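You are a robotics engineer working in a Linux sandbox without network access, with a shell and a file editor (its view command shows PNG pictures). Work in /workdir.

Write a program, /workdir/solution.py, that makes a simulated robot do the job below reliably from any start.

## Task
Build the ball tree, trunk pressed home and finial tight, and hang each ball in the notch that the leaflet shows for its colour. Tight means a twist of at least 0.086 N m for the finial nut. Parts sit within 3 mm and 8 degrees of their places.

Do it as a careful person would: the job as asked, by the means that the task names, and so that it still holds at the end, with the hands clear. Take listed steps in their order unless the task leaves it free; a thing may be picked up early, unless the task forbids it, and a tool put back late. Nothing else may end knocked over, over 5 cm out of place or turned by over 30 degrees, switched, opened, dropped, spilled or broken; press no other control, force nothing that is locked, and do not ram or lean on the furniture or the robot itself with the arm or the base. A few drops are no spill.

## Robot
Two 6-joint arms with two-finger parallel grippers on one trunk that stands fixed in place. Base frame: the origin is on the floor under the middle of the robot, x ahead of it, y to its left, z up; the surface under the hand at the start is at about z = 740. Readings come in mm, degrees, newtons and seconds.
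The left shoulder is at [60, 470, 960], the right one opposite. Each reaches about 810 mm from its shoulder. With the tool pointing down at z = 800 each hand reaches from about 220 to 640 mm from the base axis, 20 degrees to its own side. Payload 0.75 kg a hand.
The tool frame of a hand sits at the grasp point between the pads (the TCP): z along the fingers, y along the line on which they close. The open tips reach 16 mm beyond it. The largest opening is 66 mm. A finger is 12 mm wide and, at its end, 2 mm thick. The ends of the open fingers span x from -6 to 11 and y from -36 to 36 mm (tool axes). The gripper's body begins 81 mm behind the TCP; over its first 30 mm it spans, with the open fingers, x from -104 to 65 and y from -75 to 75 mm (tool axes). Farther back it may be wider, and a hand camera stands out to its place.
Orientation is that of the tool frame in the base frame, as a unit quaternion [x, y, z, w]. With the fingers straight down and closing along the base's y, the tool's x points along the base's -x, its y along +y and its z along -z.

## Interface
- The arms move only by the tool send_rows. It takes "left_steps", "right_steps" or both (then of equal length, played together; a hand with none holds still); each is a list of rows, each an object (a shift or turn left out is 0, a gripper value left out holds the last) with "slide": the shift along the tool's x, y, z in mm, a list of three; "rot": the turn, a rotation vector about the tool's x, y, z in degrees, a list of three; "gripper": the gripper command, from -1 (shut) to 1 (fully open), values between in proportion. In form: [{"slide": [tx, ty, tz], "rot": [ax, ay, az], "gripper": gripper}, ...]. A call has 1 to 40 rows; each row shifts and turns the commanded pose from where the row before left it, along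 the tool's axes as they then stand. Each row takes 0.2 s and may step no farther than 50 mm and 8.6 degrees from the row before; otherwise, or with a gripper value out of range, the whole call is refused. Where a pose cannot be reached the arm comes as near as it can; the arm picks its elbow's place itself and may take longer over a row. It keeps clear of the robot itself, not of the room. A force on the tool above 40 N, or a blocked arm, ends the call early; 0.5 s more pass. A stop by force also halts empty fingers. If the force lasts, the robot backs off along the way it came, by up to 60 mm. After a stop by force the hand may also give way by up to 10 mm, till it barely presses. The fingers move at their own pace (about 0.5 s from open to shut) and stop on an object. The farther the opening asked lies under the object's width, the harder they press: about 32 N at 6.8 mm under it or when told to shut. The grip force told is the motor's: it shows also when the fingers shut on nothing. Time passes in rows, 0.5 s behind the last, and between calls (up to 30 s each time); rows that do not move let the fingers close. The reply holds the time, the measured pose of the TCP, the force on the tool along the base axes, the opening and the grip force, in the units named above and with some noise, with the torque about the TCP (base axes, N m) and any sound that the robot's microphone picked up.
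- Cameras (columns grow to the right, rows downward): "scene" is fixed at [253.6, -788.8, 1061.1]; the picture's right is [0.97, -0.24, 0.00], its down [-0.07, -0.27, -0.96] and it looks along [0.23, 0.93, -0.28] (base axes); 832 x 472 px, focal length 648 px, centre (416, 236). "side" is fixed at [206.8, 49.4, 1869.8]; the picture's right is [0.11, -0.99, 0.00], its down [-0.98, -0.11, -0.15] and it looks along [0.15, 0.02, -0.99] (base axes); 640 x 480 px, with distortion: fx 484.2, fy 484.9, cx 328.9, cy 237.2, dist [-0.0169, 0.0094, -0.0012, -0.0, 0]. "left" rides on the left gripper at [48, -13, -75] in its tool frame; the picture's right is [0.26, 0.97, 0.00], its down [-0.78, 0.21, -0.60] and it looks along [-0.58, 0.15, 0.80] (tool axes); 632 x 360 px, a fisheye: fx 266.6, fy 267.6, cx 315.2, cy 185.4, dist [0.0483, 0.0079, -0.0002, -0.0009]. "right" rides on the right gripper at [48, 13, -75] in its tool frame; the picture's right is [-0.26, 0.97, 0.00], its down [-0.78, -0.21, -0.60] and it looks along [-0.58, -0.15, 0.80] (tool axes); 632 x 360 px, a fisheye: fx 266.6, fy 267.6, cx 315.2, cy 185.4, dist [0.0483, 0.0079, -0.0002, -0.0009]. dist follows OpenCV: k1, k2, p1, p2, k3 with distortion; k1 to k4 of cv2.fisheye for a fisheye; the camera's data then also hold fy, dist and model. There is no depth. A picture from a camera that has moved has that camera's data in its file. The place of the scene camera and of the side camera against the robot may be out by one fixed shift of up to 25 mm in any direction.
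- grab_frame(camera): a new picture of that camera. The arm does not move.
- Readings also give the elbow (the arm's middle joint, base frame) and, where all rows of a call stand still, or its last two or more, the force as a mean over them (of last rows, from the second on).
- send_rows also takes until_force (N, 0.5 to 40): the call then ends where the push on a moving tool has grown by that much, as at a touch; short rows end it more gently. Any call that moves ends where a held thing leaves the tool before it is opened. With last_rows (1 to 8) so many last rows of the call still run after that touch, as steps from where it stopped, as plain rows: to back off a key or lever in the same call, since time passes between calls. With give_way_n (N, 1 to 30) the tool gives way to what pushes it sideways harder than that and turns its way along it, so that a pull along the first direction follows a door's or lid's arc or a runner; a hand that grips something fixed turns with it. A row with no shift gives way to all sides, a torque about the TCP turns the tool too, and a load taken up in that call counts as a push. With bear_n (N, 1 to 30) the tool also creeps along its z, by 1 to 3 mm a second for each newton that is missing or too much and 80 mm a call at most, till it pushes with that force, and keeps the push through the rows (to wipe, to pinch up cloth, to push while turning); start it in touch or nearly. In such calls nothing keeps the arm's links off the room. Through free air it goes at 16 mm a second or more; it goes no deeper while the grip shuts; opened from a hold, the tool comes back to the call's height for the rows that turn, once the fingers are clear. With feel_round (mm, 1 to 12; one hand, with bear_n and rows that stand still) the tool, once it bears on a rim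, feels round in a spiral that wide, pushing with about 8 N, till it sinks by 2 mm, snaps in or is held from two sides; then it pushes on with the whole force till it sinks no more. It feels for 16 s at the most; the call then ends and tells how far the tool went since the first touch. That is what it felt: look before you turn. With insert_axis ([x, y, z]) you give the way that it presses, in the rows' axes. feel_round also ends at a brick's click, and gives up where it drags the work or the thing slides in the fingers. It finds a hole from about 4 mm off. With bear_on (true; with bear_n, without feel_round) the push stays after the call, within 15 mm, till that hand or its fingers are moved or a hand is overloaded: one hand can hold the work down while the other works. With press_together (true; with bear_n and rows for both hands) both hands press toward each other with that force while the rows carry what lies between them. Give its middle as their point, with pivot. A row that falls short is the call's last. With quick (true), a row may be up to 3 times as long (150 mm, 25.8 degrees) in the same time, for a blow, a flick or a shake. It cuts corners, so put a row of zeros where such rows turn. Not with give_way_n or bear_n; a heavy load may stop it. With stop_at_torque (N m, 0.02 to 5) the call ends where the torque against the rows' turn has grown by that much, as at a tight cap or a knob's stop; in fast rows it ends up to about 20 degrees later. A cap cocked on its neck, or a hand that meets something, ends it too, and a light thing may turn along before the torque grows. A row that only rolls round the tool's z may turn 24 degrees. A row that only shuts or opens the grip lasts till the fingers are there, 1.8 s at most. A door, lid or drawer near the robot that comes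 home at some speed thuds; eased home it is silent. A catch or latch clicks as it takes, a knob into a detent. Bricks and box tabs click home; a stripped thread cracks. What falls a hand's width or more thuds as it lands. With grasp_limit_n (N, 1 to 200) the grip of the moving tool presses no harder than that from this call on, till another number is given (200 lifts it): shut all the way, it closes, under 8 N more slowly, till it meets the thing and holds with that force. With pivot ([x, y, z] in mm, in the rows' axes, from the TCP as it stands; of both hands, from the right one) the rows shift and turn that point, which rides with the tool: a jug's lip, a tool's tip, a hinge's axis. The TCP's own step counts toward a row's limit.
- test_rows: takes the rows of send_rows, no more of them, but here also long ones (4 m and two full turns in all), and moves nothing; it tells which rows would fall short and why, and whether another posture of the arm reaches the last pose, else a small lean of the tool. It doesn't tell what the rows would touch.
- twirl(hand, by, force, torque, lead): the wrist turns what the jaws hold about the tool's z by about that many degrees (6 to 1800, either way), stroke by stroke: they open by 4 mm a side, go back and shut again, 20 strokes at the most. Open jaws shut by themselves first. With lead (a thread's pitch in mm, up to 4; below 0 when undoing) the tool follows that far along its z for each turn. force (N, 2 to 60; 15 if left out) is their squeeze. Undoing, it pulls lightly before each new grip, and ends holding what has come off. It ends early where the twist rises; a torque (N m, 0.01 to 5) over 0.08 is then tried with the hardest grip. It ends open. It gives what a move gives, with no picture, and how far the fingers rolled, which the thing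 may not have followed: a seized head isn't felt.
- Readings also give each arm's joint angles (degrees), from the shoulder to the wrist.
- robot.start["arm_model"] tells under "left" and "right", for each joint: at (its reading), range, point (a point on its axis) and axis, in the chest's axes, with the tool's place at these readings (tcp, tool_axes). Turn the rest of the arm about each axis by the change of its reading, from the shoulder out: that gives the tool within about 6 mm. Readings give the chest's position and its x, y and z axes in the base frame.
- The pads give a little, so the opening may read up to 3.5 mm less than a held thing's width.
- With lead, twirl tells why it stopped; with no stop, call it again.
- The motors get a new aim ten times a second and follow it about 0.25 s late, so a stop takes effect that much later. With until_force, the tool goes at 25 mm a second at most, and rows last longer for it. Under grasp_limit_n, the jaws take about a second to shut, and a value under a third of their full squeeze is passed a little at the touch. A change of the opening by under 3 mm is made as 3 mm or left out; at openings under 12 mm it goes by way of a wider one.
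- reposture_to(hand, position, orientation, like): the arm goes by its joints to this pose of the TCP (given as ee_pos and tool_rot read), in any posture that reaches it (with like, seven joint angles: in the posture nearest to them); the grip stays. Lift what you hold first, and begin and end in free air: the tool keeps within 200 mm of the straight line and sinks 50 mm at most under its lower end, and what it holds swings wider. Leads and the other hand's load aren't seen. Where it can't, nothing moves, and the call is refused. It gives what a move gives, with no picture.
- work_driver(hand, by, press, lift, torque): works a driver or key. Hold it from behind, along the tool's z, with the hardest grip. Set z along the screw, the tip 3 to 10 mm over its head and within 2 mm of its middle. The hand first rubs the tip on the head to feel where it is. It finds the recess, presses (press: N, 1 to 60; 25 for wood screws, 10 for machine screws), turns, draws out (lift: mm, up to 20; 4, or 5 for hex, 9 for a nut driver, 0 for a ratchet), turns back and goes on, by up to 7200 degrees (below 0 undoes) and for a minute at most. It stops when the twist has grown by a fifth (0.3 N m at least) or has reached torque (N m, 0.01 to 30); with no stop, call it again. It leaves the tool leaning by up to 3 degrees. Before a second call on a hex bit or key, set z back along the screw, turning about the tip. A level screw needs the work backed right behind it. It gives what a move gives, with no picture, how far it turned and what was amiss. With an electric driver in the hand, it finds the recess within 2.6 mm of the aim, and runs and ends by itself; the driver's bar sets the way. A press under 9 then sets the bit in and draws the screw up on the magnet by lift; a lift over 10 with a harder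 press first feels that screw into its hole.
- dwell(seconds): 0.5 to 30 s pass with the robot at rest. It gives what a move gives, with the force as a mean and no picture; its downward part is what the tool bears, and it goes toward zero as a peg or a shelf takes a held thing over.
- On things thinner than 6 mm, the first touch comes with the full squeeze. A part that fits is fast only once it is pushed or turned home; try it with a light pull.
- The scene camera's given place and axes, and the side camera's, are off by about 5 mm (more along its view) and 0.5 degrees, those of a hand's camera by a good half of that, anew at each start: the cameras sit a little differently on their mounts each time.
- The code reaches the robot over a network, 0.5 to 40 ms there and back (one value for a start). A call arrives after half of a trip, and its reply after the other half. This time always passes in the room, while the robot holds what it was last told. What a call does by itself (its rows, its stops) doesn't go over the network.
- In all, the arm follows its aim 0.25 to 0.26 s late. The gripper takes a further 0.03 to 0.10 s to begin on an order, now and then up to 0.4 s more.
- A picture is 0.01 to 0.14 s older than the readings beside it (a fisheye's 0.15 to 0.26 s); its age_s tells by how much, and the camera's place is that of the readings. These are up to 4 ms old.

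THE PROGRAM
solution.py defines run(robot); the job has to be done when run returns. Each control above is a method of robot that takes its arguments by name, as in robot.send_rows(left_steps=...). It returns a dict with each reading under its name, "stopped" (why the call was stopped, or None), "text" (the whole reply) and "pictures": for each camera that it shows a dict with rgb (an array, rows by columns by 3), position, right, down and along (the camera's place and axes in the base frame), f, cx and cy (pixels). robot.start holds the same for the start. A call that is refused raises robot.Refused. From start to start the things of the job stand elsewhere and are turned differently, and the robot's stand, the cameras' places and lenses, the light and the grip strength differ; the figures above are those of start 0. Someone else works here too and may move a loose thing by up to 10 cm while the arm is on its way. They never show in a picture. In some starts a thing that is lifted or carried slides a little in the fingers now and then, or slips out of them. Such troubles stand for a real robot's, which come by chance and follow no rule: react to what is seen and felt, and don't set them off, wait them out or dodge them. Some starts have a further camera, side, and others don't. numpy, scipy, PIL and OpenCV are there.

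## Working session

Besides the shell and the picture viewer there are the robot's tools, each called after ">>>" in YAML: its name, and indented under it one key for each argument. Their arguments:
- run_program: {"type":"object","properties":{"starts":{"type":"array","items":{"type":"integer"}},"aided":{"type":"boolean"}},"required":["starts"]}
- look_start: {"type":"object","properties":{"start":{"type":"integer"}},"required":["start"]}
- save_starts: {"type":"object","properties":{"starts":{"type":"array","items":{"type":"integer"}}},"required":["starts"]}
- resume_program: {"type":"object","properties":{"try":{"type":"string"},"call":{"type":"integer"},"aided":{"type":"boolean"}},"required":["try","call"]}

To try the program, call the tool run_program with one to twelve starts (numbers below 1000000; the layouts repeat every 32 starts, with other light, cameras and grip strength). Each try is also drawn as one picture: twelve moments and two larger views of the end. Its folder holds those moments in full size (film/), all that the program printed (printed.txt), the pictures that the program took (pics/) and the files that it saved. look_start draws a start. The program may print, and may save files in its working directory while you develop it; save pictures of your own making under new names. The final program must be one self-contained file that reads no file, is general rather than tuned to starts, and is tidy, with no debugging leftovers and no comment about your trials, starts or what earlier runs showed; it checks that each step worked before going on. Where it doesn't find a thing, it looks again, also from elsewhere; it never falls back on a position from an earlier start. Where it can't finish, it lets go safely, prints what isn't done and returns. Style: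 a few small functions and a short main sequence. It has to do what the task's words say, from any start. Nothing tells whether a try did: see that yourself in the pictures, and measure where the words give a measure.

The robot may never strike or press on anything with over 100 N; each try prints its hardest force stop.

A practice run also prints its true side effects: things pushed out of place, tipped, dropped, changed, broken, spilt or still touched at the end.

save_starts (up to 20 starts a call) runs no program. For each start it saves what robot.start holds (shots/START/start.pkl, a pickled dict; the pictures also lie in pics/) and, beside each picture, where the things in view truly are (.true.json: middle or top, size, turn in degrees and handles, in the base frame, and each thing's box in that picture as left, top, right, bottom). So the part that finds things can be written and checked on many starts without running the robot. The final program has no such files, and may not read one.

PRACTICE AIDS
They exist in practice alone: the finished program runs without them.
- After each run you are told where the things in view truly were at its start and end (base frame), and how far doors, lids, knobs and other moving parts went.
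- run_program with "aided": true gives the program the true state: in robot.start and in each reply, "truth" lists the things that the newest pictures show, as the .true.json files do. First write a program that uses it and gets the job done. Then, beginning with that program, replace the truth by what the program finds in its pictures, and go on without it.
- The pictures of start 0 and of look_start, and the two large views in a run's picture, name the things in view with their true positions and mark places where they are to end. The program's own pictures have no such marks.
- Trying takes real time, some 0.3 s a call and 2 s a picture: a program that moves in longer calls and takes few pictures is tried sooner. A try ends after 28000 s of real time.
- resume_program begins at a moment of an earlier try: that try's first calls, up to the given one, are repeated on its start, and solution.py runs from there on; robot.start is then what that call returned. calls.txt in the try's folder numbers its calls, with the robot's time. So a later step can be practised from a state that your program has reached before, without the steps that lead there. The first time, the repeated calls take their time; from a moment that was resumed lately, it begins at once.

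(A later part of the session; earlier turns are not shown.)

```bash
cd /workdir; cat src/90_job.py src/80_moves.py
```

```text
# ---------------------------------------------------------------- the job

def take_in_place(scene, thing, grips):
    """Closes the left hand on a part of the tree, which stays where it is."""
    hand = scene.hands[0]
    examine(scene, scene.base)
    costs = grip_costs(hand, thing.pose, grips, scene.room(aim=thing))
    if not np.isfinite(costs).any():
        raise Trouble("the hand cannot get at the %s" % thing.kind.name)
    take(scene, thing, hand, grips, grips.poses[costs.argmin()])
    return hand


def press_home(scene):
    """Presses the trunk plumb into its socket until it is heard to snap in, and a little more."""
    hand = take_in_place(scene, scene.base, PRESS_GRIPS)
    start, bias, home = at(hand.pose), hand.bias, 0
    for _ in range(40):
        if home < 3 and hand.force[2] < 33:
            hand.nudge(start * FLAT + (at(hand.pose) - 5) * Z)
            home += any(each.snapped for each in scene.hands)
    hand.ease(bias)
    hand.release(PRESS_GRIPS.opening)
    back_off(hand)
    if not home:
        raise Trouble("the trunk does not snap home")
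    return True


def is_tight(twists):
    """Whether the last twists exceed the friction by more than is asked for, with a margin for their noise."""
    return len(twists) > 12 and any(np.mean(twists[-count:]) > np.median(twists) + rise
                                    for count, rise in ((2, .135), (3, .12), (4, .105)))


def screw_stroke(hand, twists):
    """Turns the gripped nut on as far as the wrist goes, and notes the twists. Tells whether it is tight."""
    while hand.q[5] < JOINT_HIGH[5] - 25:
        hand.send([shift(-Z * 16 / 360) @ hand.command @ about(Z, 16)], learn=False)
        twists.append(-hand.twist)
        if is_tight(twists):
            return True
    return False


def tighten(scene, nut, twists):
    """Screws the finial down stroke by stroke, with a slight push, until it is tight."""
    hand = take_in_place(scene, nut, NUT_TOP_GRIPS)
    for _ in range(14):
        hand.grip(NUT_TOP_GRIPS.opening)
        hand.send([hand.command @ about(Z, (-150 - hand.q[5]) * k / 2) for k in (1, 2)], learn=False)
        hand.trim(placed(nut.pose, Z * 8))
        hand.grip(0)
        if abs(hand.width - NUT_TOP_GRIPS.width + 1) > 4.5:
            raise Trouble("the fingers missed the finial")
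        hand.send([shift(-Z * 3) @ hand.command], learn=False)
        tight = screw_stroke(hand, twists)
        nut.local = put_at(nut.local, Z * max(NUT_LOOSE - len(twists) * 16 / 360, NUT_TIGHT))
        if tight:
            hand.grip(NUT_TOP_GRIPS.opening)
            back_off(hand)
            return True
    raise Trouble("the finial does not get tight")


def fetch_far_balls(scene):
    """Brings in the balls that only the left hand can reach, and only with its arm low where the tree will stand."""
    left, right = scene.hands
    for ball in scene.loose(*BALL_KINDS):
        if left.range(ball.middle) > 640 and right.range(ball.middle) > 700:
            with contextlib.suppress(Trouble):
                persist(scene, lambda: empty_hands(scene) and (move_aside(scene, [ball]) or True), 2)


def choose_front(scene):
    """The bare tree is alike on four sides. The one that suits the lower arm best is taken as its front."""
    base, quarters = scene.base, np.array([0, 90])
    costs = station_costs(scene, base.middle[None], heading(axis(base.pose, 0)) + quarters)
    base.pose = base.pose @ about(Z, quarters[costs.argmin()])


def build_tree(scene):
    """Builds the tree as the leaflet shows. Returns its lower and its upper arm."""
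    base, quarters = scene.base, np.arange(0, 360, 90)
    persist(scene, lambda: examine(scene, base) or True)
    bring(scene, scene.trunk, socket(base))
    persist(scene, lambda: press_home(scene))
    choose_front(scene)
    move_tree(scene)
    lower = scene.loose(ARM)[0]
    bring(scene, lower, on_trunk(base, LOWER_ARM, HUB_HIGH / 2, about(Z, quarters[::2]), HUB_GRIPS))
    bring(scene, scene.loose(BEAD)[0], on_trunk(base, LOWER_BEAD, BEAD_HIGH / 2, about(Z, quarters), BEAD_GRIPS))
    upper = scene.loose(ARM)[0]
    bring(scene, upper, on_trunk(base, UPPER_ARM, HUB_HIGH / 2, about(Z, quarters[1::2]), HUB_GRIPS))
    move_tree(scene)
    nut = scene.loose(NUT)[0]
    make_ready(scene, nut, on_stud(base))
    bring(scene, scene.loose(BEAD)[0], on_trunk(base, UPPER_BEAD, BEAD_HIGH / 2, about(Z, quarters), BEAD_GRIPS))
    bring(scene, nut, on_stud(base))
    persist(scene, partial(tighten, scene, nut, []))
    move_tree(scene)
    return lower, upper


def open_notches(scene, halves):
    """The innermost empty notch on each half of an arm, with the kind of ball that belongs there."""
    taken = [thing.seat[0] for thing in scene.things if thing.seat]
    empty = [[(kind, place) for kind, place in half if place not in taken] for half in halves]
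    return [half[0] for half in empty if half]


def look_over(scene):
    """Looks over the finished tree, and examines any ball that does not show."""
    views = close_views(scene, placed(scene.base.pose, Z * LOWER_BEAD))
    for ball in scene.base.family:
        if ball.kind in BALL_KINDS and colour_share(views, ball.kind, ball.middle) < .25:
            examine(scene, ball)
    return True


def hang_balls(scene, lower, upper):
    """Hangs the balls as the leaflet shows. One that gives too much trouble is tried again after the others."""
    halves = [[(BALLS[inner], notch(arm, side, INNER)), (BALLS[outer], notch(arm, side, OUTER))]
              for arm, inner, outer in ((lower, "red", "cream"), (upper, "blue", "yellow")) for side in (0, 180)]
    failures = collections.Counter()
    while free := open_notches(scene, halves):
        ball = min(scene.loose(*dict(free)), key=lambda ball: (failures[ball], BALL_KINDS.index(ball.kind)))
        if failures[ball] > 1:
            raise Trouble("the %s could not be hung" % ball.kind.name)
        try:
            bring(scene, ball, *[place for kind, place in free if kind is ball.kind])
        except Trouble:
            failures[ball] += 1
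            persist(scene, lambda: empty_hands(scene))
            move_tree(scene)
        if not open_notches(scene, halves):
            persist(scene, lambda: look_over(scene))


def stand_down(scene):
    """Lets go of all things and takes the hands out of the way."""
    scene.stale = False
    with contextlib.suppress(Trouble):
        persist(scene, lambda: empty_hands(scene), 2)
    for hand in scene.hands:
        with contextlib.suppress(Trouble):
            if hand.load:
                let_go(hand, hand.load.pose)
            hand.park(scene.room())


def survey(robot):
    """Finds all things on the table, if need be from other sides."""
    hands = [Hand(robot, side) for side in SHOULDER]
    for _ in range(3):
        try:
            return Scene(hands)
        except Trouble as trouble:
            print("Trouble: %s." % trouble)


def run(robot):
    scene = survey(robot)
    if not scene:
        return print("Nothing is done: not all parts were found.")
    try:
        fetch_far_balls(scene)
        hang_balls(scene, *build_tree(scene))
        print("The tree is built and all balls hang.")
    except Trouble as trouble:
        rest = [part.kind.name for part in scene.things if part.kind not in SUPPORTS and part.root is not scene.base]
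        print("Not done: %s. Not on the tree: %s." % (trouble, ", ".join(rest) or "nothing"))
    finally:
        stand_down(scene)


# ---------------------------------------------------------------- taking and putting

def take(scene, thing, hand, grips, grip):
    """Closes a hand on a thing. The fingers come in with the opening that leaves them most room."""
    way, room = grip @ shift(np.outer([APPROACH, 20, 0], -Z)), scene.room(aim=thing)
    openings = np.linspace(grips.opening, OPEN, 4)
    opening = max(openings, key=lambda wide: hand.clearance(thing.pose @ way, wide, room).min())
    scene.go(hand, thing.pose @ way[0], opening, thing)
    views = [look(hand)]
    if not (sight(views, thing) or sight_nearby(views, thing)):
        raise Trouble("the %s is not where it was" % thing.kind.name)
    start, _, end = thing.pose @ way
    hand.line(start)
    if hand.creep(at(start), at(end), 9) > 5:
        raise Trouble("the fingers do not get round the %s" % thing.kind.name)
    hand.trim(at(end))
    hand.grip(0, grips.force)
    if abs(hand.width - grips.width + 1) > 4.5:
        raise Trouble("the fingers missed the %s" % thing.kind.name)
    hand.grips = grips


def hold(hand, thing):
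    """Notes that a thing is between the fingers, which have drawn it to their middle."""
    thing.rest, thing.berth, hand.origin, hand.marks = thing.pose, 0, hand.pose, []
    thing.stops.append(at(thing.rest))
    thing.give_to(hand)
    thing.local = shift(-Y * placed(thing.local, hand.grips.point)) @ thing.local


def take_out(hand):
    """Takes the load up, or out of its seat."""
    path = shift(way_out(hand.load)) @ hand.pose
    hand.line(*path, step=10)
    hand.trim(at(path[-1]))
    hand.load.seat = None


def pick(scene, thing, plan):
    take(scene, thing, plan.hand, plan.grips, plan.grip)
    hold(plan.hand, thing)
    take_out(plan.hand)
    look(plan.hand)


def lead_points(plan):
    """The points through which the lead point of a thing comes in."""
    return placed(plan.places.site(plan.site) @ shift(plan.places.entry) @ plan.turn, plan.places.lead)


def entry_pose(plan, thing):
    """The pose of the tool when the held thing is at the start of the entry."""
    return plan.places.site(plan.site) @ shift(plan.places.entry[0]) @ plan.turn @ inverse(thing.local)


PEEKS = np.array([[0, aside, -back] for aside in (12, 25, 38) for back in (0, 25)])


def peeks(scene, hand, pose, marks):
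    """Views from a pose and from both sides of it, there where the marks show best past the fingers and the load."""
    hand.line(pose)
    views = [look(hand)]
    for side in (-1, 1):
        ways = pose @ shift(np.multiply.outer([.3, .6, 1], PEEKS * [1, side, 1]))
        hidden = sample(views[0].hidden, views[0].project(placed(views[0].tool @ inverse(ways[-1]), marks)), 1) > 0
        gaps = np.where(hand.slack(ways) > 1, hand.gaps(ways, hand.width, scene.room()), 0).min(0)
        merits = PEEKS @ [0, .005, .006] - hidden.mean(1) - .4 * np.maximum(10 - gaps, 0)
        if gaps.max() > 6:
            hand.line(pose, ways[-1, np.where(gaps > 6, merits, -np.inf).argmax()])
            views.append(look(hand))
    return views


def aim(scene, thing, plan):
    """Sets the pose of a place's holder right by what is seen close to the mouth."""
    holder, mouth, pose = plan.places.holder, lead_points(plan)[1], entry_pose(plan, thing)

    def near_mouth(eye):
        rows = holder.outline(eye)
        return rows[norm(placed(holder.pose, rows[:, :3]) - mouth) < 45]

    marks = near_mouth(placed(inverse(holder.pose) @ pose, at(plan.hand.lens)))[:, :3]
    views = peeks(scene, plan.hand, pose, placed(holder.pose, marks))
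    if not sight(views, holder):
        scene.stale = True
        raise Trouble("the %s is not where it was" % holder.kind.name)
    spread = [1.5, 1.5, .7, .1, .1, .3 if holder.kind is ARM else 4]
    fit = Fit(views, near_mouth, holder.pose, spread, WIDE[3:], shift(mouth))
    if fit.score > .37:
        holder.root.pose = fit.pose @ inverse(holder.pose) @ holder.root.pose


def goes_in(plan, thing):
    """Takes the held thing along the entry. Tells whether it got through; if not, it has been taken back out."""
    hand, points, lead = plan.hand, lead_points(plan), placed(thing.local, plan.places.lead)
    hand.line(entry_pose(plan, thing))
    hand.trim(points[0], lead)
    bias, thing.seat = hand.bias, (plan.places, plan.site) if plan.places.keeps else None
    for k, pace in zip(range(1, len(points)), plan.places.paces):
        if hand.creep(points[k - 1], points[k], pace, lead) > plan.places.leeway:
            for k in range(k, 0, -1):
                hand.creep(points[k], points[k - 1], 9, lead)
            thing.seat = None
            return False
    hand.ease(bias)
    return True


def hang_plumb(hand, ball):
    """Lets the held ball down into its notch, and moves it over until it is seen to hang plumb.

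    The ring rolls on the bar but does not slide, so its top has to come down on the very middle of the bar.
    """
    site, ring = ball.seat[0].site(ball.seat[1]), at(ball.local)
    along, across = axis(site, 0), axis(site, 1)
    for tries_left in (4, 3, 2, 1, 0):
        to_top = RING_BORE * np.clip(axis(ball.pose, 2) @ across, -.12, .12)
        hand.trim(at(site) + 1.8 * Z - to_top * across, at(ball.local), across)
        aside = (at(ball.pose) - at(site)) @ across + to_top
        set_down(hand, ball.pose)
        fit = fit_in_notch(look(hand), ball, shift(aside * across) @ site)
        ball.pose, lean = fit.pose, axis(fit.pose, 2) @ across
        if not tries_left or fit.score < .4 or abs(lean) < .03 and abs((ball.middle - at(site)) @ along) < 1.5:
            return back_off(hand)
        site = shift((at(ball.pose) - at(site)) @ across * across) @ site
        hand.trim(at(ball.pose), ring)
        hand.grip(0, hand.grips.force)
        ball.give_to(hand)


ASIDES = np.r_[about(Z, [0, 0, 4, -4]), shift(spokes(4)), about(Z, [7, -7]), shift(2 * spokes(8)[1::2])]


def put(scene, thing, plan):
    """Lets go of the held thing at its place, unless it has shifted so far in the fingers that the plan is void.

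    If it is caught on the way in, it is tried a little aside.
    """
    hand = plan.hand
    scene.go(hand, entry_pose(plan, thing))
    for aside in ASIDES:
        if plan.places.holder:
            aim(scene, thing, plan)
        else:
            look(hand)
        slip, attempt = thing.local @ plan.grip, plan._replace(turn=aside @ plan.turn)
        if norm(at(slip)) > 8 or norm(turn_vector(slip)) > 10:
            return
        if goes_in(attempt, thing):
            if thing.seat and thing.kind in BALL_KINDS:
                return hang_plumb(hand, thing)
            return let_go(hand, plan.places.site(plan.site) @ attempt.turn)
    raise Trouble("the %s does not go in" % thing.kind.name)


def set_down(hand, pose):
    """Leaves the load at this pose, on its seat if it has one."""
    load = hand.load
    hand.release(hand.grips.opening)
    load.pose = load.rest = pose
    load.give_to(load.seat and load.seat[0].holder)


def let_go(hand, pose):
    set_down(hand, pose)
    back_off(hand)


def back_off(hand):
    poses = hand.pose @ shift(np.outer([APPROACH, 30, 15, 0], -Z))
    hand.line(poses[np.argmax(hand.slack(poses) > -2)], step=10)


def put_back(scene, hand):
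    """Lets go of the load where it was taken up."""
    above = shift(Z * LIFT) @ hand.origin
    scene.go(hand, above)
    hand.creep(at(above), at(hand.origin), 4)
    let_go(hand, hand.load.rest)


def empty_hands(scene):
    for hand in scene.hands:
        if hand.load:
            put_back(scene, hand)
    return True


def recover(scene):
    """Notes what has been dropped, and frees the hands from what they are at."""
    scene.troubled = False
    for hand in scene.hands:
        load = hand.load
        if load and hand.width < hand.grips.width - 7:
            scene.stale = not load.seat
            place = at(load.seat[0].site(load.seat[1])) if load.seat else at(load.pose) * FLAT + at(load.rest) * Z
            let_go(hand, put_at(load.pose, place))
        elif load and load.seat:
            take_out(hand)
        elif not load and not hand.parked:
            hand.release(max(hand.width, 44))
            if hand.clearance(hand.pose, hand.width, scene.room()) < 15:
                back_off(hand)


def persist(scene, step, tries=6):
    """Repeats a step until it tells that it is done, so long as it does not meet trouble too often."""
    for hand in scene.hands:
        hand.shunned = []
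    for _ in range(4 * tries):
        try:
            if scene.troubled:
                recover(scene)
            if scene.stale:
                look_again(scene)
            if step():
                return
        except Trouble as trouble:
            print("Trouble: %s." % trouble)
            scene.troubled, tries = True, tries - 1
            for hand in scene.hands:
                hand.shunned.append(hand.goal)
            if not tries:
                raise
    raise Trouble("no way to go on was found")


def seated(thing):
    return bool(thing.seat) and norm(at(thing.pose) - at(thing.seat[0].site(thing.seat[1]))) < 5


def askew(ball):
    """By how many degrees a ball hangs tilted or turned in its notch."""
    return max(ball.tilt, abs((heading(axis(ball.local, 0)) + 90) % 180 - 90))


def move_once(scene, thing, plan):
    """Makes the next move of a plan: takes the thing up, or puts it down."""
    (put if thing.holder is plan.hand else pick)(scene, thing, plan)


def neighbours(scene, thing, gap):
    """The loose parts that come closer to a thing than the gap, as seen from above; the nearest first."""
    tree = cKDTree(thing.points * FLAT)
    gaps = {other: tree.query(other.points * FLAT)[0].min() for other in scene.loose(*PARTS) if other is not thing}
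    return sorted((other for other in gaps if gaps[other] < gap), key=gaps.get)


def on_its_tail(thing):
    return thing.kind in BALL_KINDS and thing.tilt < 30 and thing.middle[2] < TABLE + TAIL + 5


def easily_toppled(scene, thing):
    """The balls that stand so close to a thing that taking it up would knock them over."""
    return [] if thing.holder or on_its_tail(thing) else filter(on_its_tail, neighbours(scene, thing, 4))


def move_aside(scene, others):
    """Moves the first of these things that can be moved. Tells whether there was one."""
    for other in others:
        if next_move(scene, other, []):
            examine(scene, other)
            while plan := next_move(scene, other, []):
                move_once(scene, other, plan)
                if other.holder not in scene.hands:
                    return True
            raise Trouble("the %s is in the way" % other.kind.name)
    return False


def move_tree(scene):
    """Moves the tree if there is a much better place for it. If that does not work, the job goes on without."""
    base = scene.base

    def step():
        if not base.holder:
            examine(scene, base)
        places = stations(scene)
        if not base.holder:
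            now = station_costs(scene, base.middle[None], heading(axis(base.pose, 0))[None])
            if now < places.costs.min() + 25:
                return True
        plan = plan_move(scene, base, places)
        if not plan:
            raise Trouble("there is no place for the tree")
        move_once(scene, base, plan)
        return not base.holder and (examine(scene, base) or True)

    with contextlib.suppress(Trouble):
        persist(scene, step, 9)


def make_room(scene, thing):
    """Moves what keeps the hands from a thing: its neighbours if that will do, or else the tree."""
    near, cleared = neighbours(scene, thing, 150), copy.copy(scene)
    cleared.things = [other for other in scene.things if other not in near]
    if next_move(cleared, thing, []) and move_aside(scene, near):
        return
    distance = norm((thing.middle - scene.base.middle) * FLAT)
    if not thing.holder and distance < 330 and len(scene.base.parts) in CARRYING_GRIPS:
        thing.berth = distance + 70
        move_tree(scene)
    raise Trouble("the hands cannot get at the %s" % thing.kind.name)


def work_on(scene, thing, goals, done):
    """Moves a thing toward one of the goals, by way of stopovers if need be, until a close look shows it done."""
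    def step():
        if thing.holder not in scene.hands:
            empty_hands(scene)
            examine(scene, thing)
            if done():
                return True
            if move_aside(scene, easily_toppled(scene, thing)):
                return False
        if plan := next_move(scene, thing, goals):
            move_once(scene, thing, plan)
        elif thing.holder in scene.hands:
            put_back(scene, thing.holder)
        else:
            make_room(scene, thing)

    persist(scene, step)


def make_ready(scene, thing, goal):
    """Sees to it that a thing lies so that one move takes it to its goal."""
    work_on(scene, thing, [goal], lambda: plan_move(scene, thing, goal))


def bring(scene, thing, *goals):
    """Takes a thing to one of the goals. A ball that hangs askew is hung anew, but not endlessly."""
    limits = iter([6.5, 7, 8] if thing.kind in BALL_KINDS else [])
    work_on(scene, thing, goals,
            lambda: seated(thing) and thing.seat[0] in goals and askew(thing) < next(limits, np.inf))
    if thing.kind not in BALL_KINDS:
        yaw = heading(axis(thing.local, 0)) if thing.kind is ARM else 90 * round(heading(axis(thing.local, 0)) / 90)
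        thing.local = thing.seat[0].sites[0] @ about(Z, yaw)
```

```bash
cd /workdir; cat src/60_plan.py src/55_scene.py
```

```text
# ---------------------------------------------------------------- planning a move

APPROACH, LIFT = 45, 32
LOWER_ARM, LOWER_BEAD, UPPER_ARM, UPPER_BEAD, NUT_LOOSE, NUT_TIGHT = 103, 126, 149, 172, 207, 201.5
ALL_ROUND = np.arange(0, 360, 7.5)


class Grips:
    """Tool poses, in a thing's frame, that pinch it at a point along one of some lines, so deep in the fingers.

    A heavy thing needs the elbow bent: in a stretched arm its friction reads as a force, which stops the move.
    """

    def __init__(self, point, lines, depth, width, opening, force=200, costs=0, swings=ALL_ROUND, off_centre=2, bend=0):
        across = frame(np.array(lines, float), -Z + 1e-3 * X) @ about(X, 90) @ about(Y, 90)
        self.poses = product(shift(point), across, about(Y, swings), shift([-off_centre, 0, -depth]))
        self.costs = np.repeat(np.broadcast_to(costs, len(across)), len(self.poses) // len(across))
        self.point, self.width, self.opening, self.force, self.bend = point, width, opening, force, bend


# The more a grip slants, the more it tends to tip a ball over.
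RING_LINES = np.concatenate([axis(about(X, [-30, -15, 0, 15, 30]), 1) * side for side in (-1, 1)])
RING_SLANTS = np.tile([40, 8, 0, 8, 40], 2)
SPHERE_LINES = axis(product(about(Z, range(0, 360, 15)), about(Y, range(-60, 61, 20))), 0)
SPHERE_SLANTS = np.tile([30, 5, 0, 0, 0, 5, 30], 24)

SHANK_GRIPS = Grips(Z * 130, spokes(4), 6, 10, 36)
PRESS_GRIPS = Grips(Z * 135, spokes(4), 6, 10, 36, swings=range(-16, 17, 8))
SHALLOW_SHANK_GRIPS = Grips(Z * 110, spokes(4), 12, 10, 36, costs=30)
BARE_TREE_GRIPS = Grips(Z * 135, spokes(4), 6, 10, 36, swings=range(-32, 33, 8), bend=72)
HALF_TREE_GRIPS = Grips(Z * 175, spokes(4), 6, 10, 36, swings=range(-32, 33, 8), bend=72)
TREE_GRIPS = Grips(Z * UPPER_BEAD, spokes(24), 6, 40, 58, swings=range(-24, 25, 8), bend=72)
# By the number of parts on the base. A tree whose top bead is loose cannot be carried.
CARRYING_GRIPS = {1: BARE_TREE_GRIPS, 2: HALF_TREE_GRIPS, 3: HALF_TREE_GRIPS, 4: HALF_TREE_GRIPS, 6: TREE_GRIPS}
HUB_GRIPS = Grips(Z * 2, [Y, -Y], 11.5, 26, 44)
SLANTED_HUB_GRIPS = Grips(Z * 3, axis(about(X, [-16, -8, 8, 16, 164, 172, 188, 196]), 1), 14, 26, 38, costs=30)
BEAD_GRIPS = Grips(0 * Z, spokes(24), 6, 40, 58)
NUT_GRIPS = Grips(0 * Z, spokes(24), 8, 26, 44)
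NUT_END_GRIPS = Grips(Z * 3.5, [Z, -Z], 13, 35, 48, costs=20)
NUT_TOP_GRIPS = Grips(0 * Z, spokes(24), 8, 26, 44, swings=0, off_centre=0)
RING_GRIPS = Grips(0 * Z, RING_LINES, 6, 29.5, 46, 16, RING_SLANTS)
SHALLOW_RING_GRIPS = Grips(0 * Z, RING_LINES, 12, 29.5, 46, 16, 30 + RING_SLANTS)
SPHERE_GRIPS = Grips(-Z * RING_UP, SPHERE_LINES, 7, 42, 58, 20, 10 + SPHERE_SLANTS)
HANDLES = {TRUNK: [SHANK_GRIPS, SHALLOW_SHANK_GRIPS], ARM: [HUB_GRIPS, SLANTED_HUB_GRIPS], BEAD: [BEAD_GRIPS],
           NUT: [NUT_GRIPS, NUT_END_GRIPS], **dict.fromkeys(BALL_KINDS, [RING_GRIPS, SHALLOW_RING_GRIPS, SPHERE_GRIPS])}


class Places:
    """Poses at which a thing may be let go: any of the sites, in the holder's frame, with any of the turns.

    The entry lists offsets from the site, in its frame, through which the lead point of the thing comes in, in steps
    as long as the paces. The second offset is the mouth. The thing may be stopped only within the leeway of an offset.
    If the holder keeps the thing, the place is its seat.
    """

    def __init__(self, holder, sites, turns, entry, handles, costs=0, lead=0 * Z, leeway=8, paces=(6, 2.5, 9),
                 keeps=True):
        self.holder, self.sites, self.turns, self.entry = holder, product(sites), product(turns), np.array(entry, float)
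        self.handles, self.lead, self.leeway, self.paces, self.keeps = handles, lead, leeway, paces, keeps and holder
        self.costs = np.broadcast_to(costs, (len(self.sites), len(self.turns)))

    def site(self, index):
        return (self.holder.pose if self.holder else np.eye(4)) @ self.sites[index]

    def way_in(self, index, tool):
        """The poses along the entry for a tool pose that is given in the site's frame."""
        return self.site(index)[..., None, :, :] @ shift(self.entry) @ tool[..., None, :, :]


Plan = collections.namedtuple("Plan", "cost hand grips grip places site turn")


def lean_cost(poses):
    return np.interp(angle(axis(poses, 2), -Z), [0, 38, 61, 72], [0, 15, 48, 120], right=np.inf)


def effort(hand, poses, grips):
    """How awkward the poses are for a hand; infinite where it cannot reach."""
    slack, stretch = hand.slack(poses), np.maximum(grips.bend - hand.joints(poses)[..., 2], 0)
    costs = lean_cost(poses) + 1.5 * np.maximum(18 - slack, 0) + 1.5 * stretch + hand.dislike(poses)
    return np.where(slack > .5, costs, np.inf)


def free_along(hand, paths, opening, room):
    """The least gap along each path of poses; negative where a path is blocked."""
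    gaps = np.full(len(paths), 6.0)
    for k in range(paths.shape[1]):
        alive = gaps > 0
        gaps[alive] = np.minimum(gaps[alive], hand.clearance(paths[alive, k], opening, room, 3, 6) - 1)
    return gaps


def way_out(thing):
    """The shifts that take a thing out of where it is."""
    if not thing.seat:
        return np.array([Z * LIFT])
    places, index = thing.seat
    out = placed(places.site(index), places.entry[0]) - at(thing.pose)
    return np.array([out * Z, out])


def grip_costs(hand, pose, grips, room, exits=np.zeros((0, 3))):
    """The cost of each grip on a thing at this pose; infinite where the hand cannot come in and leave."""
    tools = pose @ grips.poses
    costs = effort(hand, tools, grips)
    alive = np.isfinite(costs)
    backs = tools[alive, None] @ shift(np.outer([0, 15, 30, APPROACH], -Z))
    gaps = free_along(hand, backs, grips.opening, room)
    paths = np.concatenate([backs, shift(exits) @ tools[alive, None]], 1)
    costs[alive] = np.where(gaps > 0, effort(hand, paths, grips).max(1) + grips.costs[alive] + 6 - gaps, np.inf)
    return costs


def best_put(scene, thing, hand, grips, holds, hold_costs, places):
    """The cheapest plan that takes a thing to one of the places with one of the given holds, or None."""
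    tools = places.turns @ holds[:, None]
    hopes = (hold_costs[:, None] + places.costs.min(0) + lean_cost(tools)).ravel()
    count = min(np.isfinite(hopes).sum(), 200_000 // len(places.sites))
    g, m = np.unravel_index(np.argsort(hopes)[:count], tools.shape[:2])
    n, k = np.nonzero(np.isfinite(places.costs[:, m]))
    g, m = g[k], m[k]
    ends = places.site(n) @ tools[g, m]
    efforts, travel = effort(hand, ends, grips), abs(hand.joints(ends) - hand.joints(thing.pose @ holds)[g]).sum(-1)
    costs = hold_costs[g] + places.costs[n, m] + efforts + (.12 if grips.bend else .03) * travel
    host = [part for part in places.holder.family if part.kind not in BALL_KINDS] if places.holder else []
    room, load_room = scene.room(thing.family), scene.room(thing.family + host, floor=0)
    order = np.argsort(costs)[:np.isfinite(costs).sum()]
    for i in np.array_split(order, len(order) // 150 + 1):
        paths = places.way_in(n[i], tools[g[i], m[i]])
        backs = paths[:, -1:] @ shift(np.outer([0, 20, APPROACH], -Z))
        costs[i] += effort(hand, np.concatenate([paths, backs], 1), grips).max(1) - efforts[i]
        gaps = free_along(hand, backs, grips.opening, room)
        alive = (gaps > 0) & np.isfinite(costs[i])
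        i, paths, gaps = i[alive], paths[alive], gaps[alive]
        steps = np.concatenate([paths[:, 1:], paths[:, 1:] / 2 + paths[:, :-1] / 2, paths[:, :1]], 1)
        gaps = np.minimum(gaps, free_along(hand, steps, grips.width, room))
        loads = placed(paths @ inverse(holds[g[i]])[:, None], thing.bulk)
        gaps = np.minimum(gaps, load_room.distance(loads, 12).min((1, 2), initial=6) - 1)
        if (gaps > 0).any():
            totals = np.where(gaps > 0, costs[i] + 6 - gaps, np.inf)
            j = totals.argmin()
            return Plan(totals[j], hand, grips, holds[g[i[j]]], places, n[i[j]], places.turns[m[i[j]]])


def plan_move(scene, thing, places):
    """The cheapest plan that takes a thing to the places, with its present grip if it is held; or None."""
    plans = []
    for hand, grips in itertools.product(scene.hands, places.handles):
        if thing.holder is hand and hand.grips is grips:
            plans.append(best_put(scene, thing, hand, grips, inverse(thing.local)[None], np.zeros(1), places))
        elif thing.holder not in scene.hands:
            room = scene.room(aim=thing)
            costs = grip_costs(hand, thing.pose, grips, room, way_out(thing))
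            keep = np.isfinite(costs)
            plans.append(best_put(scene, thing, hand, grips, grips.poses[keep], costs[keep], places))
    return min(filter(None, plans), key=lambda plan: plan.cost, default=None)


# ---------------------------------------------------------------- the places

INNER, OUTER, BAR_TIP, NOTCH_DEPTH = 70, 122, 140, 1


def socket(holder):
    return Places(holder, np.eye(4), about(Z, range(0, 360, 90)), np.outer([55, TENON + 7, TENON - 8, 3], Z),
                  HANDLES[TRUNK], lead=-Z * TENON, leeway=3)


def on_trunk(base, height, half, turns, grips):
    """The place for a part that is threaded on the trunk. It is let go as low as the stud allows."""
    lows = np.array([STUD_TOP + 20, STUD_TOP + 5, SHANK_TOP - 10, max(STUD_TOP - 82, height - half + 1)])
    entry = np.outer(lows + half - height, Z)
    return Places(base, shift(Z * height), turns, entry, [grips], lead=-Z * half, leeway=3)


def on_stud(base):
    return Places(base, shift(Z * NUT_LOOSE), about(Z, ALL_ROUND), np.outer([28, 11, -1], Z), [NUT_TOP_GRIPS],
                  lead=-Z * 14, leeway=3)


def notch(arm, side, radius):
    """The place of a ball that hangs at this radius from the trunk. It may be threaded on a little askew."""
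    yaws, pitches, rolls = np.array(list(itertools.product((-5, 0, 5), range(-21, 22, 7), range(-30, 31, 10)))).T
    turns = product(about(Z, yaws) @ about(Y, pitches) @ about(X, rolls), about(Z, [0, 180]))
    entry = [[BAR_TIP + 22 - radius, 0, 11.5], [BAR_TIP - 5 - radius, 0, 11.5], [0, 0, 11.5], [0, 0, 2.5]]
    return Places(arm, about(Z, side) @ shift([radius, 0, NOTCH_DEPTH - RING_BORE]), turns, entry, [RING_GRIPS],
                  np.repeat(3 * abs(yaws) + .7 * abs(pitches) + 1.3 * abs(rolls), 2), paces=(6, 6, 2.5))


def free_spots(scene, thing, radius, step=30):
    """Points on the table with a free circle of this radius round them."""
    inland = cv2.distanceTransform(np.pad(scene.top.astype(np.uint8), 1), cv2.DIST_L2, 3)[1:-1, 1:-1] * CELL
    every = slice(None, None, int(step / CELL))
    spots = GRID[every, every][inland[every, every] > radius + 20]
    others = np.concatenate([other.points for other in scene.things if other not in thing.family])
    return spots[cKDTree(others * FLAT).query(spots * FLAT)[0] > radius]


def remoteness(hand, points):
    reach = hand.range(points)
    return .1 * abs(reach - 400) + .4 * np.maximum(reach - 540, 0) + .5 * np.maximum(290 - points[..., 0], 0)


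def tilts(angles):
    turns = [about(Z, np.arange(0, 360, 15)) if not tilt else
             product(about(Z, np.arange(0, 360, 15)), turn(spokes(8) * tilt)) for tilt in angles]
    return np.concatenate(turns)


def on_table(thing, spots, level, turns, costs):
    """Places at these spots, but not where the thing is, and less gladly where it has been."""
    here, *before = (norm((spots - place) * FLAT) < 40 for place in [at(thing.rest)] + thing.stops)
    costs = costs + np.where(here, np.inf, 60 * sum(before))[:, None]
    return Places(None, shift(spots + Z * level), turns @ shift(-thing.kind.middle), np.outer([35, 8, -.5], Z),
                  HANDLES[thing.kind], costs, thing.kind.middle)


def in_holes(scene, ball, holder, holes, bore, angles):
    """The places of a ball that stands in one of the holes of the board or the block."""
    sites, turns = shift(holes + Z * np.sqrt(BALL ** 2 - bore ** 2)), tilts(angles)
    where = placed(holder.pose, holes)
    taken = np.min([norm((where - other.middle) * FLAT) for other in scene.things if other is not holder], 0) < 35
    costs = np.where(taken, np.inf, remoteness(scene.hands[0], where))[:, None] + angle(axis(turns, 2), Z)
    return Places(holder, sites, turns @ shift(-ball.kind.middle), np.outer([40, 14, 1], Z), HANDLES[ball.kind], costs,
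                  ball.kind.middle, keeps=False)


def upright_stopovers(scene, thing):
    """Places where the thing stands upright and the left hand can take it well."""
    if thing.kind is TRUNK:
        return [socket(scene.block)]
    ball, left = thing.kind in BALL_KINDS, scene.hands[0]
    spots = free_spots(scene, thing, 45 if thing.kind is not ARM else 25)
    spots = spots[(left.range(spots) < 640) & (norm((spots - scene.base.middle) * FLAT) > (230 if ball else 0))]
    turns = tilts([0, 8, 16] if thing.kind is NUT else [0])
    costs = remoteness(left, spots)[:, None] + angle(axis(turns, 2), Z) + 25 * ball
    found = [on_table(thing, spots, TAIL if ball else thing.kind.level, turns, costs)]
    if ball:
        found += [in_holes(scene, thing, scene.board, BOARD_HOLES, 10.8, [0, 7, 14]),
                  in_holes(scene, thing, scene.block, np.zeros((1, 3)), 7.2, [0, 5])]
    return found


def lying_stopovers(scene, thing):
    """Places where the thing lies as it does now, but so that a hand can come from the end that is to be on top."""
    if angle(axis(thing.rest, 2), Z) < 45:
        return []
    spots = free_spots(scene, thing, 62 if thing.kind is not TRUNK else 110, 45)
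    turns = about(Z, np.arange(0, 360, 15)) @ put_at(thing.rest, 0 * Z)
    ways = product(shift(spots + Z * 20), downward(heading(-axis(turns, 2)), (38, 50)),
                   shift(np.outer([0, APPROACH / 2, APPROACH], -Z))).reshape(len(spots), len(turns), 6, 4, 4)
    costs = np.full(ways.shape[:2], 200.0)
    for hand, extra in zip(scene.hands, (0, 15)):
        good = hand.slack(ways).min(-1) > 7
        good[good] = hand.clearance(ways[good], OPEN, scene.room([thing], floor=0), limit=12).min(-1) > 10
        costs[good] = np.minimum(costs[good], extra + remoteness(hand, at(ways[good][:, 0])))
    return [on_table(thing, spots, placed(thing.rest, thing.kind.middle)[2] - TABLE, turns, costs)]


def station_costs(scene, spots, yaws):
    """How hard it is for the left hand to work round the tree at these spots, with its lower arm at these yaws."""
    left = scene.hands[0]
    space = np.minimum(spots[:, 0] - Room.PLATFORM[0] + 30, cKDTree(scene.walls * FLAT).query(spots * FLAT)[0])
    reach, far = left.range(spots), 200 if scene.bare else 3000
    costs = (np.interp(reach, [0, 280, 360, 420, 490, 620, 900], [2000, 40, 0, 0, 35, far, 9000])
             + np.interp(space, [0, 195, 250], [2000, 55, 0]))[:, None]
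    best = left.bearing(spots) + np.interp(reach, [450, 550], [60, 45])
    costs = costs + 1.5 * abs((yaws - best[:, None] + 90) % 180 - 90)
    for thing in scene.loose(*PARTS):
        distances = norm((thing.middle - spots) * FLAT)[:, None]
        costs += 5 * np.maximum(thing.berth - distances, 0)
        if thing.kind not in BALL_KINDS:
            gripper = thing.middle + X * max(Room.PLATFORM[0] + 105 - thing.middle[0], 0)
            offsets = np.sort(abs(placed(about(Z, -yaws), gripper - spots)[..., :2])).swapaxes(0, 1)
            costs += 4 * np.maximum(105 - norm((offsets - [0, BAR_TIP]).clip(0)), 0)
        elif not scene.bare:
            costs += .5 * np.maximum(235 - distances, 0)
    return costs


def stations(scene):
    """The places for the tree. While it is bare, the table is crowded and it had best stay about where it is."""
    here, yaws = scene.base.middle * FLAT + Z * TABLE, np.arange(0, 360, 5)
    spots = np.r_[[here], free_spots(scene, scene.base, 84, 15)]
    costs = station_costs(scene, spots, yaws) + (.6 if scene.bare else .03) * norm(spots - here)[:, None]
    return Places(None, shift(spots + Z * BASE_HIGH), about(Z, yaws), np.outer([20, 9, -2], Z),
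                  [CARRYING_GRIPS[len(scene.base.parts)]], np.where(costs < costs.min() + 80, costs, np.inf))


def cheapest_plan(scene, thing, choices):
    return min(filter(None, (plan_move(scene, thing, places) for places in choices)), key=lambda plan: plan.cost,
               default=None)


def next_move(scene, thing, goals):
    """A plan that takes a thing to one of the goals, or else to where it can be taken up better; or None.

    A ball that has not been moved about yet goes by an easy stopover rather than by an awkward way to its goal.
    """
    direct = cheapest_plan(scene, thing, goals)
    if direct and (direct.cost < 130 or thing.kind not in BALL_KINDS or len(thing.stops) > 1):
        return direct
    stopover = cheapest_plan(scene, thing, upright_stopovers(scene, thing))
    if direct:
        return stopover if stopover and stopover.cost < direct.cost - 30 else direct
    return stopover or cheapest_plan(scene, thing, lying_stopovers(scene, thing))


# ---------------------------------------------------------------- what is known of the table

# Views from above all things: x and y of the point looked at; turn from the bearing, lean and roll of the tool.
SURVEY = {"left": [(300, 620, -20, -10, 0), (560, 620, -10, 10, 0), (640, 400, 0, 20, 0), (430, 430, 60, 0, 30),
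                   (280, 330, 0, -15, 0), (460, 250, -70, 25, 0), (460, 200, 0, 20, -70), (640, 150, 0, 25, 0),
                   (460, 150, -60, 0, -30), (440, 100, 50, 25, 0), (440, 100, 0, 20, 70), (300, 80, 0, -5, 0),
                   (420, -60, 0, 15, 0)],
          "right": [(280, -300, 0, -15, 0), (560, -300, 0, 10, 0), (420, -200, 60, 0, 30), (400, -150, 70, 25, 0),
                    (400, -100, 0, 20, 70), (600, -80, 0, 25, 0), (400, -80, -60, 0, -30), (400, -50, -50, 25, 0),
                    (400, -50, 0, 20, -70), (280, -60, 0, -5, 0), (440, 100, 0, 20, 0)]}
UNSEEN = [brick([200, -700, 955], [800, 900, 955], 15), brick([200, 750, 955], [800, 750, 1400], 15)]
PARTS = [ARM, ARM, BEAD, BEAD] + 2 * BALL_KINDS + [NUT]


def survey_views(hand, room, look):
    """Takes views of all the table that a hand can see, from other sides than last time, and parks it."""
    views, twist = [], next(hand.twists)
    for x, y, swing, lean, roll in SURVEY[hand.side]:
        target = np.array([x, y, TABLE])
        orientation = downward(hand.bearing(target) + swing + twist, lean, roll)
        poses = hand.facing(target, orientation, np.arange(300, 500, 15.0))
        poses = poses[(hand.slack(poses) > 6) & (hand.gaps(poses, OPEN, room) > 20)]
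        if len(poses):
            hand.travel(poses[0], room)
            views.append(look(hand))
    hand.park(room)
    return views


class Scene:
    """The hands and the things. The first views from above also calibrate the hands."""

    def __init__(self, hands):
        self.hands, self.things, self.stale, self.troubled = hands, [], False, False
        self.top = (GRID[..., 0] < 740) & (abs(GRID[..., 1] - 180) < 560)
        views = self.first_views()
        self.base, self.board = self.add(BASE, views), self.add(BOARD, views)
        calibrate([sighting for view in views for thing in self.things for sighting in self.glimpse(view, thing)])
        for view in views:
            view.place()
        self.block = self.add(BLOCK, views)
        self.trunk = Thing(TRUNK, self.block.pose)
        self.trunk.give_to(self.block)
        self.trunk.seat = socket(self.block), 0
        self.things.append(self.trunk)
        self.top, self.walls = table_top(views, self.things)
        for kind in PARTS:
            self.add(kind, views)
        fits = [(view, thing, Fit([view], thing.own_outline, thing.pose, [3, 3, 1, .5, .5, 2], (6, 4, 2, 2)))
                for view in views for thing in self.things if thing is not self.trunk and shows(view, thing) > .7]
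        calibrate([sighting for sighting in fits if sighting[2].score > .72])

    def first_views(self):
        views, room = [], Room(UNSEEN)
        for hand in self.hands:
            hand.track(np.linspace(hand.q, hand.raised(hand.q, 1000), 5))
            hand.park(room)
        for hand in self.hands:
            own = survey_views(hand, room, Hand.look)
            learn_table_tones(hand, own)
            views += own
        return views

    def add(self, kind, views):
        place, yaw, likeness = search(kind, views, self.top, self.things)
        if likeness < .25:
            raise Trouble("no %s is to be seen" % kind.name)
        self.things.append(Thing(kind, locate(kind, best_views(views, place), place, yaw).pose))
        return self.things[-1]

    @staticmethod
    def glimpse(view, thing):
        """A sighting of a thing in a view whose place is only roughly known, or none."""
        if shows(view, thing) < .6:
            return []
        place, yaw, _ = search(thing.kind, [view], around(thing.middle, 70))
        fit = locate(thing.kind, [view], place, yaw)
        fit = Fit([view], thing.kind.shape, fit.pose, [9, 9, 9, 3, 3, 3])
        period = 90 if thing.kind is BASE else 180
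        laps = np.round(heading(axis(inverse(thing.pose) @ fit.pose, 0)) / period)
        fit = Fit([view], thing.kind.shape, fit.pose @ about(Z, -laps * period), [3, 3, 3, 1, 1, 1], (3, 2))
        return [(view, thing, fit)] if fit.score > .7 and fit.seen > .6 else []

    @property
    def bare(self):
        """Whether the tree has no arms yet."""
        return len(self.base.parts) < 2

    def loose(self, *kinds):
        """The things of these kinds that are on the table, from the one nearest to the tree."""
        return sorted((thing for thing in self.things if thing.kind in kinds and not thing.holder),
                      key=lambda thing: norm(thing.middle - self.base.middle))

    def room(self, without=(), floor=TABLE, aim=None):
        """The obstacles. Those that are large, on the tree or aimed at are known exactly."""
        things = [thing for thing in self.things if thing not in without and not thing.root.holder]
        exact = [thing for thing in things
                 if thing is aim or thing.kind in SUPPORTS or thing.holder and thing.kind not in BALL_KINDS]
        return Room([self.walls] + [thing.points for thing in things if thing not in exact],
                    [thing.points for thing in exact], floor)

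    def make_way_for(self, hand):
        for other in self.hands:
            if other is not hand and not other.parked:
                other.park(self.room())

    def go(self, hand, pose, opening=None, aim=None):
        self.make_way_for(hand)
        hand.travel(pose, self.room(aim=aim), opening)
```

```bash
cd /workdir; cat src/70_look.py; cat runs/047_start167/printed.txt | head -30; head -c 1500 runs/047_start167/calls.txt; ls runs/047_start167/pics | head -10; ls runs/047_start167/pics | tail -10; ls runs/047_start167/film
```

```text
# ---------------------------------------------------------------- keeping track of things

WIDE = (14, 10, 7, 5, 3, 2, 2)
SLIDES = product(shift(np.outer([0, 2.5, 5, 8, -2.5], Z)), about(Y, [0, 4, -4]))
SLIPS = product(shift([0 * X, 6 * X, -6 * X, 6 * Z, 12 * Z]), about(Y, range(-60, 61, 12)))


def fit_moved(view, load, pivot, best, changes, margin):
    """The best fit so far, or that of the load moved by one of the changes if it is better by the margin."""
    fits = [Fit([view], load.outline, start, [3, .7, 3, 2, 6, 1], WIDE[1:], pivot)
            for start in pivot @ changes @ inverse(pivot) @ load.pose]
    return max([best] + [fit for fit in fits if fit.score > best.score + margin and fit.good.sum() > best.good.sum()],
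               key=lambda fit: fit.score)


def refit_load(view, hand):
    """Finds how the load sits in the fingers. So long as its earlier edges are in place, it has not slid or turned."""
    load = hand.load
    pivot = put_at(hand.pose, placed(load.pose, hand.grips.point))
    best = Fit([view], load.outline, load.pose, [2, .7, 2, .7, 1, .7], WIDE[2:], pivot)
    if not len(hand.marks) or Fit([view], lambda _: hand.marks, hand.pose, [.35] * 6, (2,)).match < .55:
        best = fit_moved(view, load, pivot, best, SLIDES, .06)
        if best.score < load.mark and hand.grips is not SPHERE_GRIPS:
            best = fit_moved(view, load, pivot, best, SLIPS, .15)
        elif best.score < .18:
            middle = sphere_centre([view], load.kind.colour, load.middle)
            best = locate_ball([view], load.kind.posed(middle, product(about(X, [0, 180]), BALL_POSTURES)))
    if best.score > load.mark - .1:
        load.pose = best.pose
    if best.score > load.mark:
        hand.marks = moved(best.rows[best.good > .5], load.local)


def look(hand):
    """A view in which the hand's load, if any, has been found and masked."""
    view = hand.look()
    if hand.load:
        if hand.width < hand.grips.width - 7:
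            raise Trouble("the %s slipped out of the fingers" % hand.load.kind.name)
        refit_load(view, hand)
        for member in hand.load.family:
            draw_hull(view.hidden, view.project(member.points))
    return view


def swing_arms(views, tree):
    """Finds how the arms are turned within their play on the trunk, which is taken to be midway between them."""
    arms, swings, yaws = [part for part in tree.parts if part.kind is ARM], np.array([0, 3, -3, 6, -6, 9, -9]), []
    for arm in arms:
        starts = arm.pose @ about(Z, swings)
        fits = [Fit(views, arm.own_outline, start, [.7, .7, .7, .3, .3, 2], WIDE[1:]) for start in starts]
        best = fits[np.argmax([fit.good.sum() for fit in fits] - abs(swings))]
        yaws.append(heading(axis(inverse(tree.pose) @ best.pose, 0)))
    midway = np.mean([(yaw + 45) % 90 - 45 for yaw in yaws] or 0)
    tree.pose = tree.pose @ about(Z, midway)
    for arm, yaw in zip(arms, yaws):
        square = 90 * round((yaw - midway) / 90)
        arm.local = put_at(about(Z, np.clip(yaw - midway, square - 5, square + 5)), at(arm.local))


def sight(views, thing, swing=False):
    """Corrects the pose of a thing, and of what it is part of. Tells whether it is where it should be.

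    The swing of the tree's arms needs views from several sides: an arm seen end on does not show it.
    """
    root = thing.root
    if root.kind in SUPPORTS:
        root.level()
    spread = [3, 3, 2, .6, .6, 2] if root.kind in SUPPORTS else [3, 3, 1.5, 2, 2, 5]
    before, root.pose = root.pose, Fit(views, root.outline, root.pose, spread, WIDE).pose
    if swing:
        swing_arms(views, root)
    if all(Fit(views, member.own_outline, member.pose, [.5] * 6, (3, 2)).match < member.kind.mark - .1
           for member in root.family if member is root or member.kind in (TRUNK, ARM)):
        root.pose = before
        return False
    return True


def sight_nearby(views, thing):
    """Seeks a loose thing a little way off, since the two hands do not quite agree. Tells whether it is there."""
    if thing.root.kind in SUPPORTS:
        return False
    starts = shift(np.r_[spokes(6) * 7, spokes(12) * 14]) @ thing.pose
    best = max((Fit(views, thing.outline, start, [3, 3, 1.5, 2, 2, 5], WIDE) for start in starts),
               key=lambda fit: fit.score)
    if best.score > thing.mark + .05:
        thing.pose = best.pose
        return True


def find_again(views, support, allowed):
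    """Finds a support that may have been shifted within the allowed cells, or turned. Tells whether it did."""
    support.level()
    place, yaw, _ = search(support.kind, views, allowed)
    place = at(locate(support.kind, views, place, yaw).pose)
    swings = np.arange(-90, 90, 6)
    starts = np.r_[[support.pose], put_at(about(Z, swings) @ support.pose, place)]
    fits = [Fit(views, support.outline, start, [3, 3, 2, .3, .3, 3], WIDE[1:6]) for start in starts]
    best = fits[np.argmax([fit.score for fit in fits] - np.r_[0, .03 + abs(swings) / 2000])]
    before, support.pose = support.pose, best.pose
    if sight(views, support, swing=True):
        return True
    support.pose = before
    return False


def close_views(scene, point):
    """Two views of a point from different sides."""
    left, right = scene.hands
    hand, views = left if left.range(point) < max(640, right.range(point)) else right, []
    for _ in range(2):
        scene.go(hand, hand.viewpoint(point, scene.room(), views), OPEN)
        views.append(look(hand))
    return views


def believed(views, thing, fit):
    if thing.kind in BALL_KINDS:
        return colour_share(views, thing.kind, placed(fit.pose, thing.kind.middle)) > .25
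    return fit.score > thing.mark


def fit_on_entry(views, thing):
    """The best fit of a thing at its seat or anywhere on its way in."""
    places, site = thing.seat
    offsets = np.r_[places.entry[1:], [0 * Z]]
    offsets = np.concatenate([np.linspace(a, b, int(norm(b - a) / 5) + 2) for a, b in zip(offsets, offsets[1:])])
    points = placed(places.site(site), offsets * X + 2 * Z if thing.kind in BALL_KINDS else offsets)
    if thing.kind in BALL_KINDS:
        shares = colour_share(views, thing.kind, points + thing.kind.middle)
        points = points[shares >= .7 * shares.max()]
        return locate_ball(views, product(put_at(places.site(site), points), about(Z, [-15, 0, 15])))
    fits = [Fit(views, thing.outline, start, [1, 1, 2, 2, 2, 4], WIDE[3:]) for start in put_at(thing.pose, points)]
    return max(fits, key=lambda fit: fit.score - .002 * norm(at(fit.pose) - at(places.site(site))))


def fit_in_notch(view, ball, site):
    """The best fit of a ball whose ring has just been let down on this site, or a little aside."""
    top, yaw = site @ shift(Z * RING_BORE), heading(axis(inverse(site) @ ball.pose, 0))
    starts = product(top, shift(np.outer(np.linspace(-2.1, 2.1, 7), Y)), about(X, [0, 3, -3, 6, -6]), about(Z, yaw))
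    fits = [Fit([view], ball_outline, start @ shift(-Z * RING_BORE), [1.5, .05, 1, 5, 1, 4], WIDE[2:], top)
            for start in starts]
    return fits[np.argmax([fit.score for fit in fits] - .03 * norm(at(starts) - at(top)))]


def refit(scene, views, thing, radius=110):
    """Finds a thing on its seat, or else where it was; a round one also within the radius. Tells whether it did."""
    if thing.seat:
        fit = fit_on_entry(views, thing)
    elif thing.kind.colour == "wood":
        along = axis(thing.pose, 2 if thing.kind is TRUNK else 0)
        fit = locate(thing.kind, views, thing.middle, heading(along) if thing.kind in (ARM, TRUNK) else 0)
    else:
        others = [other for other in scene.things if other is not thing and other.kind is thing.kind]
        fit = locate(thing.kind, views, search(thing.kind, views, around(thing.middle, radius), others)[0])
    if not believed(views, thing, fit):
        return False
    thing.pose = thing.rest = fit.pose
    return True


def examine(scene, thing):
    """Finds the exact pose of a thing that is not held, and of the balls next to it."""
    point = placed(thing.pose, (thing.bulk.min(0) + thing.bulk.max(0)) / 2)
    views, root = close_views(scene, point), thing.root
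    if root.kind in SUPPORTS and not find_again(views, root, around(root.middle, 130)):
        scene.stale = True
        raise Trouble("the %s is not where it was" % root.kind.name)
    if thing.kind not in SUPPORTS and not refit(scene, views, thing):
        thing.give_to(None)
        thing.seat, scene.stale = None, True
        raise Trouble("the %s is not where it was" % thing.kind.name)
    for ball in scene.loose(*BALL_KINDS):
        if (ball is not thing and norm(ball.middle - point) < 130 and min(shows(view, ball) for view in views) > .7
                and colour_share(views, ball.kind, ball.middle) < .4):
            refit(scene, views, ball)


def look_again(scene):
    """Surveys the table anew, since something has moved."""
    views = []
    for hand in sorted(scene.hands, key=lambda hand: hand.parked):
        scene.make_way_for(hand)
        room = Room([scene.walls, brick([200, -700, 850], [800, 900, 850], 15)],
                    [thing.points for thing in scene.things if not thing.root.holder])
        views += survey_views(hand, room, look)
    known = []
    for support in scene.loose(*SUPPORTS):
        place = search(support.kind, views, scene.top & around(support.middle, 200), known)[0]
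        find_again(best_views(views, place), support, around(place, 20))
        known += support.family
    loose = scene.loose(TRUNK, *PARTS)
    known += [thing for thing in loose if refit(scene, best_views(views, thing.middle), thing, 10)]
    for thing in loose:
        if thing not in known:
            place, yaw, likeness = search(thing.kind, views, scene.top, known)
            if likeness > .25:
                thing.pose = thing.rest = locate(thing.kind, best_views(views, place), place, yaw).pose
                known.append(thing)
    scene.stale = False
Trouble: the red ball is not where it was.
Not done: the red ball could not be hung. Not on the tree: red ball.
1 1.8 s send_rows
2 6.4 s send_rows
3 8.1 s send_rows
4 11.9 s send_rows
5 13.9 s send_rows
6 14.9 s dwell
7 14.9 s grab_frame
8 17.1 s send_rows
9 18.1 s dwell
10 18.2 s grab_frame
11 21.0 s send_rows
12 22.0 s dwell
13 22.1 s grab_frame
14 25.7 s send_rows
15 26.7 s dwell
16 26.7 s grab_frame
17 31.9 s send_rows
18 33.0 s dwell
19 33.0 s grab_frame
20 39.2 s send_rows
21 40.3 s dwell
22 40.3 s grab_frame
23 48.8 s send_rows
24 49.8 s dwell
25 49.9 s grab_frame
26 54.7 s send_rows
27 55.7 s dwell
28 55.8 s grab_frame
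29 59.8 s send_rows
30 60.9 s dwell
31 60.9 s grab_frame
32 67.3 s send_rows
33 68.4 s dwell
34 68.4 s grab_frame
35 76.3 s send_rows
36 77.3 s dwell
37 77.4 s grab_frame
38 81.3 s send_rows
39 82.4 s dwell
40 82.4 s grab_frame
41 84.4 s send_rows
42 85.4 s dwell
43 85.5 s grab_frame
44 90.4 s send_rows
45 94.5 s send_rows
46 95.6 s dwell
47 95.6 s grab_frame
48 99.2 s send_rows
49 100.2 s dwell
50 100.3 s grab_frame
51 102.7 s send_rows
52 103.7 s dwell
53 103.7 s grab_frame
54 109.0 s send_rows
55 110.0 s dwell
56 110.0 s grab_frame
57 118.5 s send_rows
58 119.6 s dwell
59 119.6 s grab_frame
60 124.5 s send_rows
61 125.5 s dwell
62 125.5 s grab_frame
63 130.2 s send_rows
64 131.2 s dwell
65 131.2 s grab_frame
66 135.6 s send_rows
67 136.7 s dwell
68 136.7 s grab_frame
69 144.6 s send_rows
70 145.6 s dwell
71 145.6 s grab_frame
72 149.6 s send_rows
73 150.7 s dwell
74 150.7 s grab_frame
75 154.5 s send_rows
76 155.6 s dwell
77 155.6 s grab_frame
78 160.4 s send000_left.json
000_left.png
000_right.json
000_right.png
000_scene.json
000_scene.png
000_side.json
000_side.png
009_left.json
009_left.png
784_left.json
784_left.png
988_left.json
988_left.png
993_left.json
993_left.png
996_left.json
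996_left.png
999_left.json
999_left.png
00_0s.png
01_81s.png
02_226s.png
03_464s.png
04_885s.png
05_1211s.png
06_1656s.png
07_2273s.png
08_3134s.png
09_3658s.png
10_4277s.png
11_4943s.png
```

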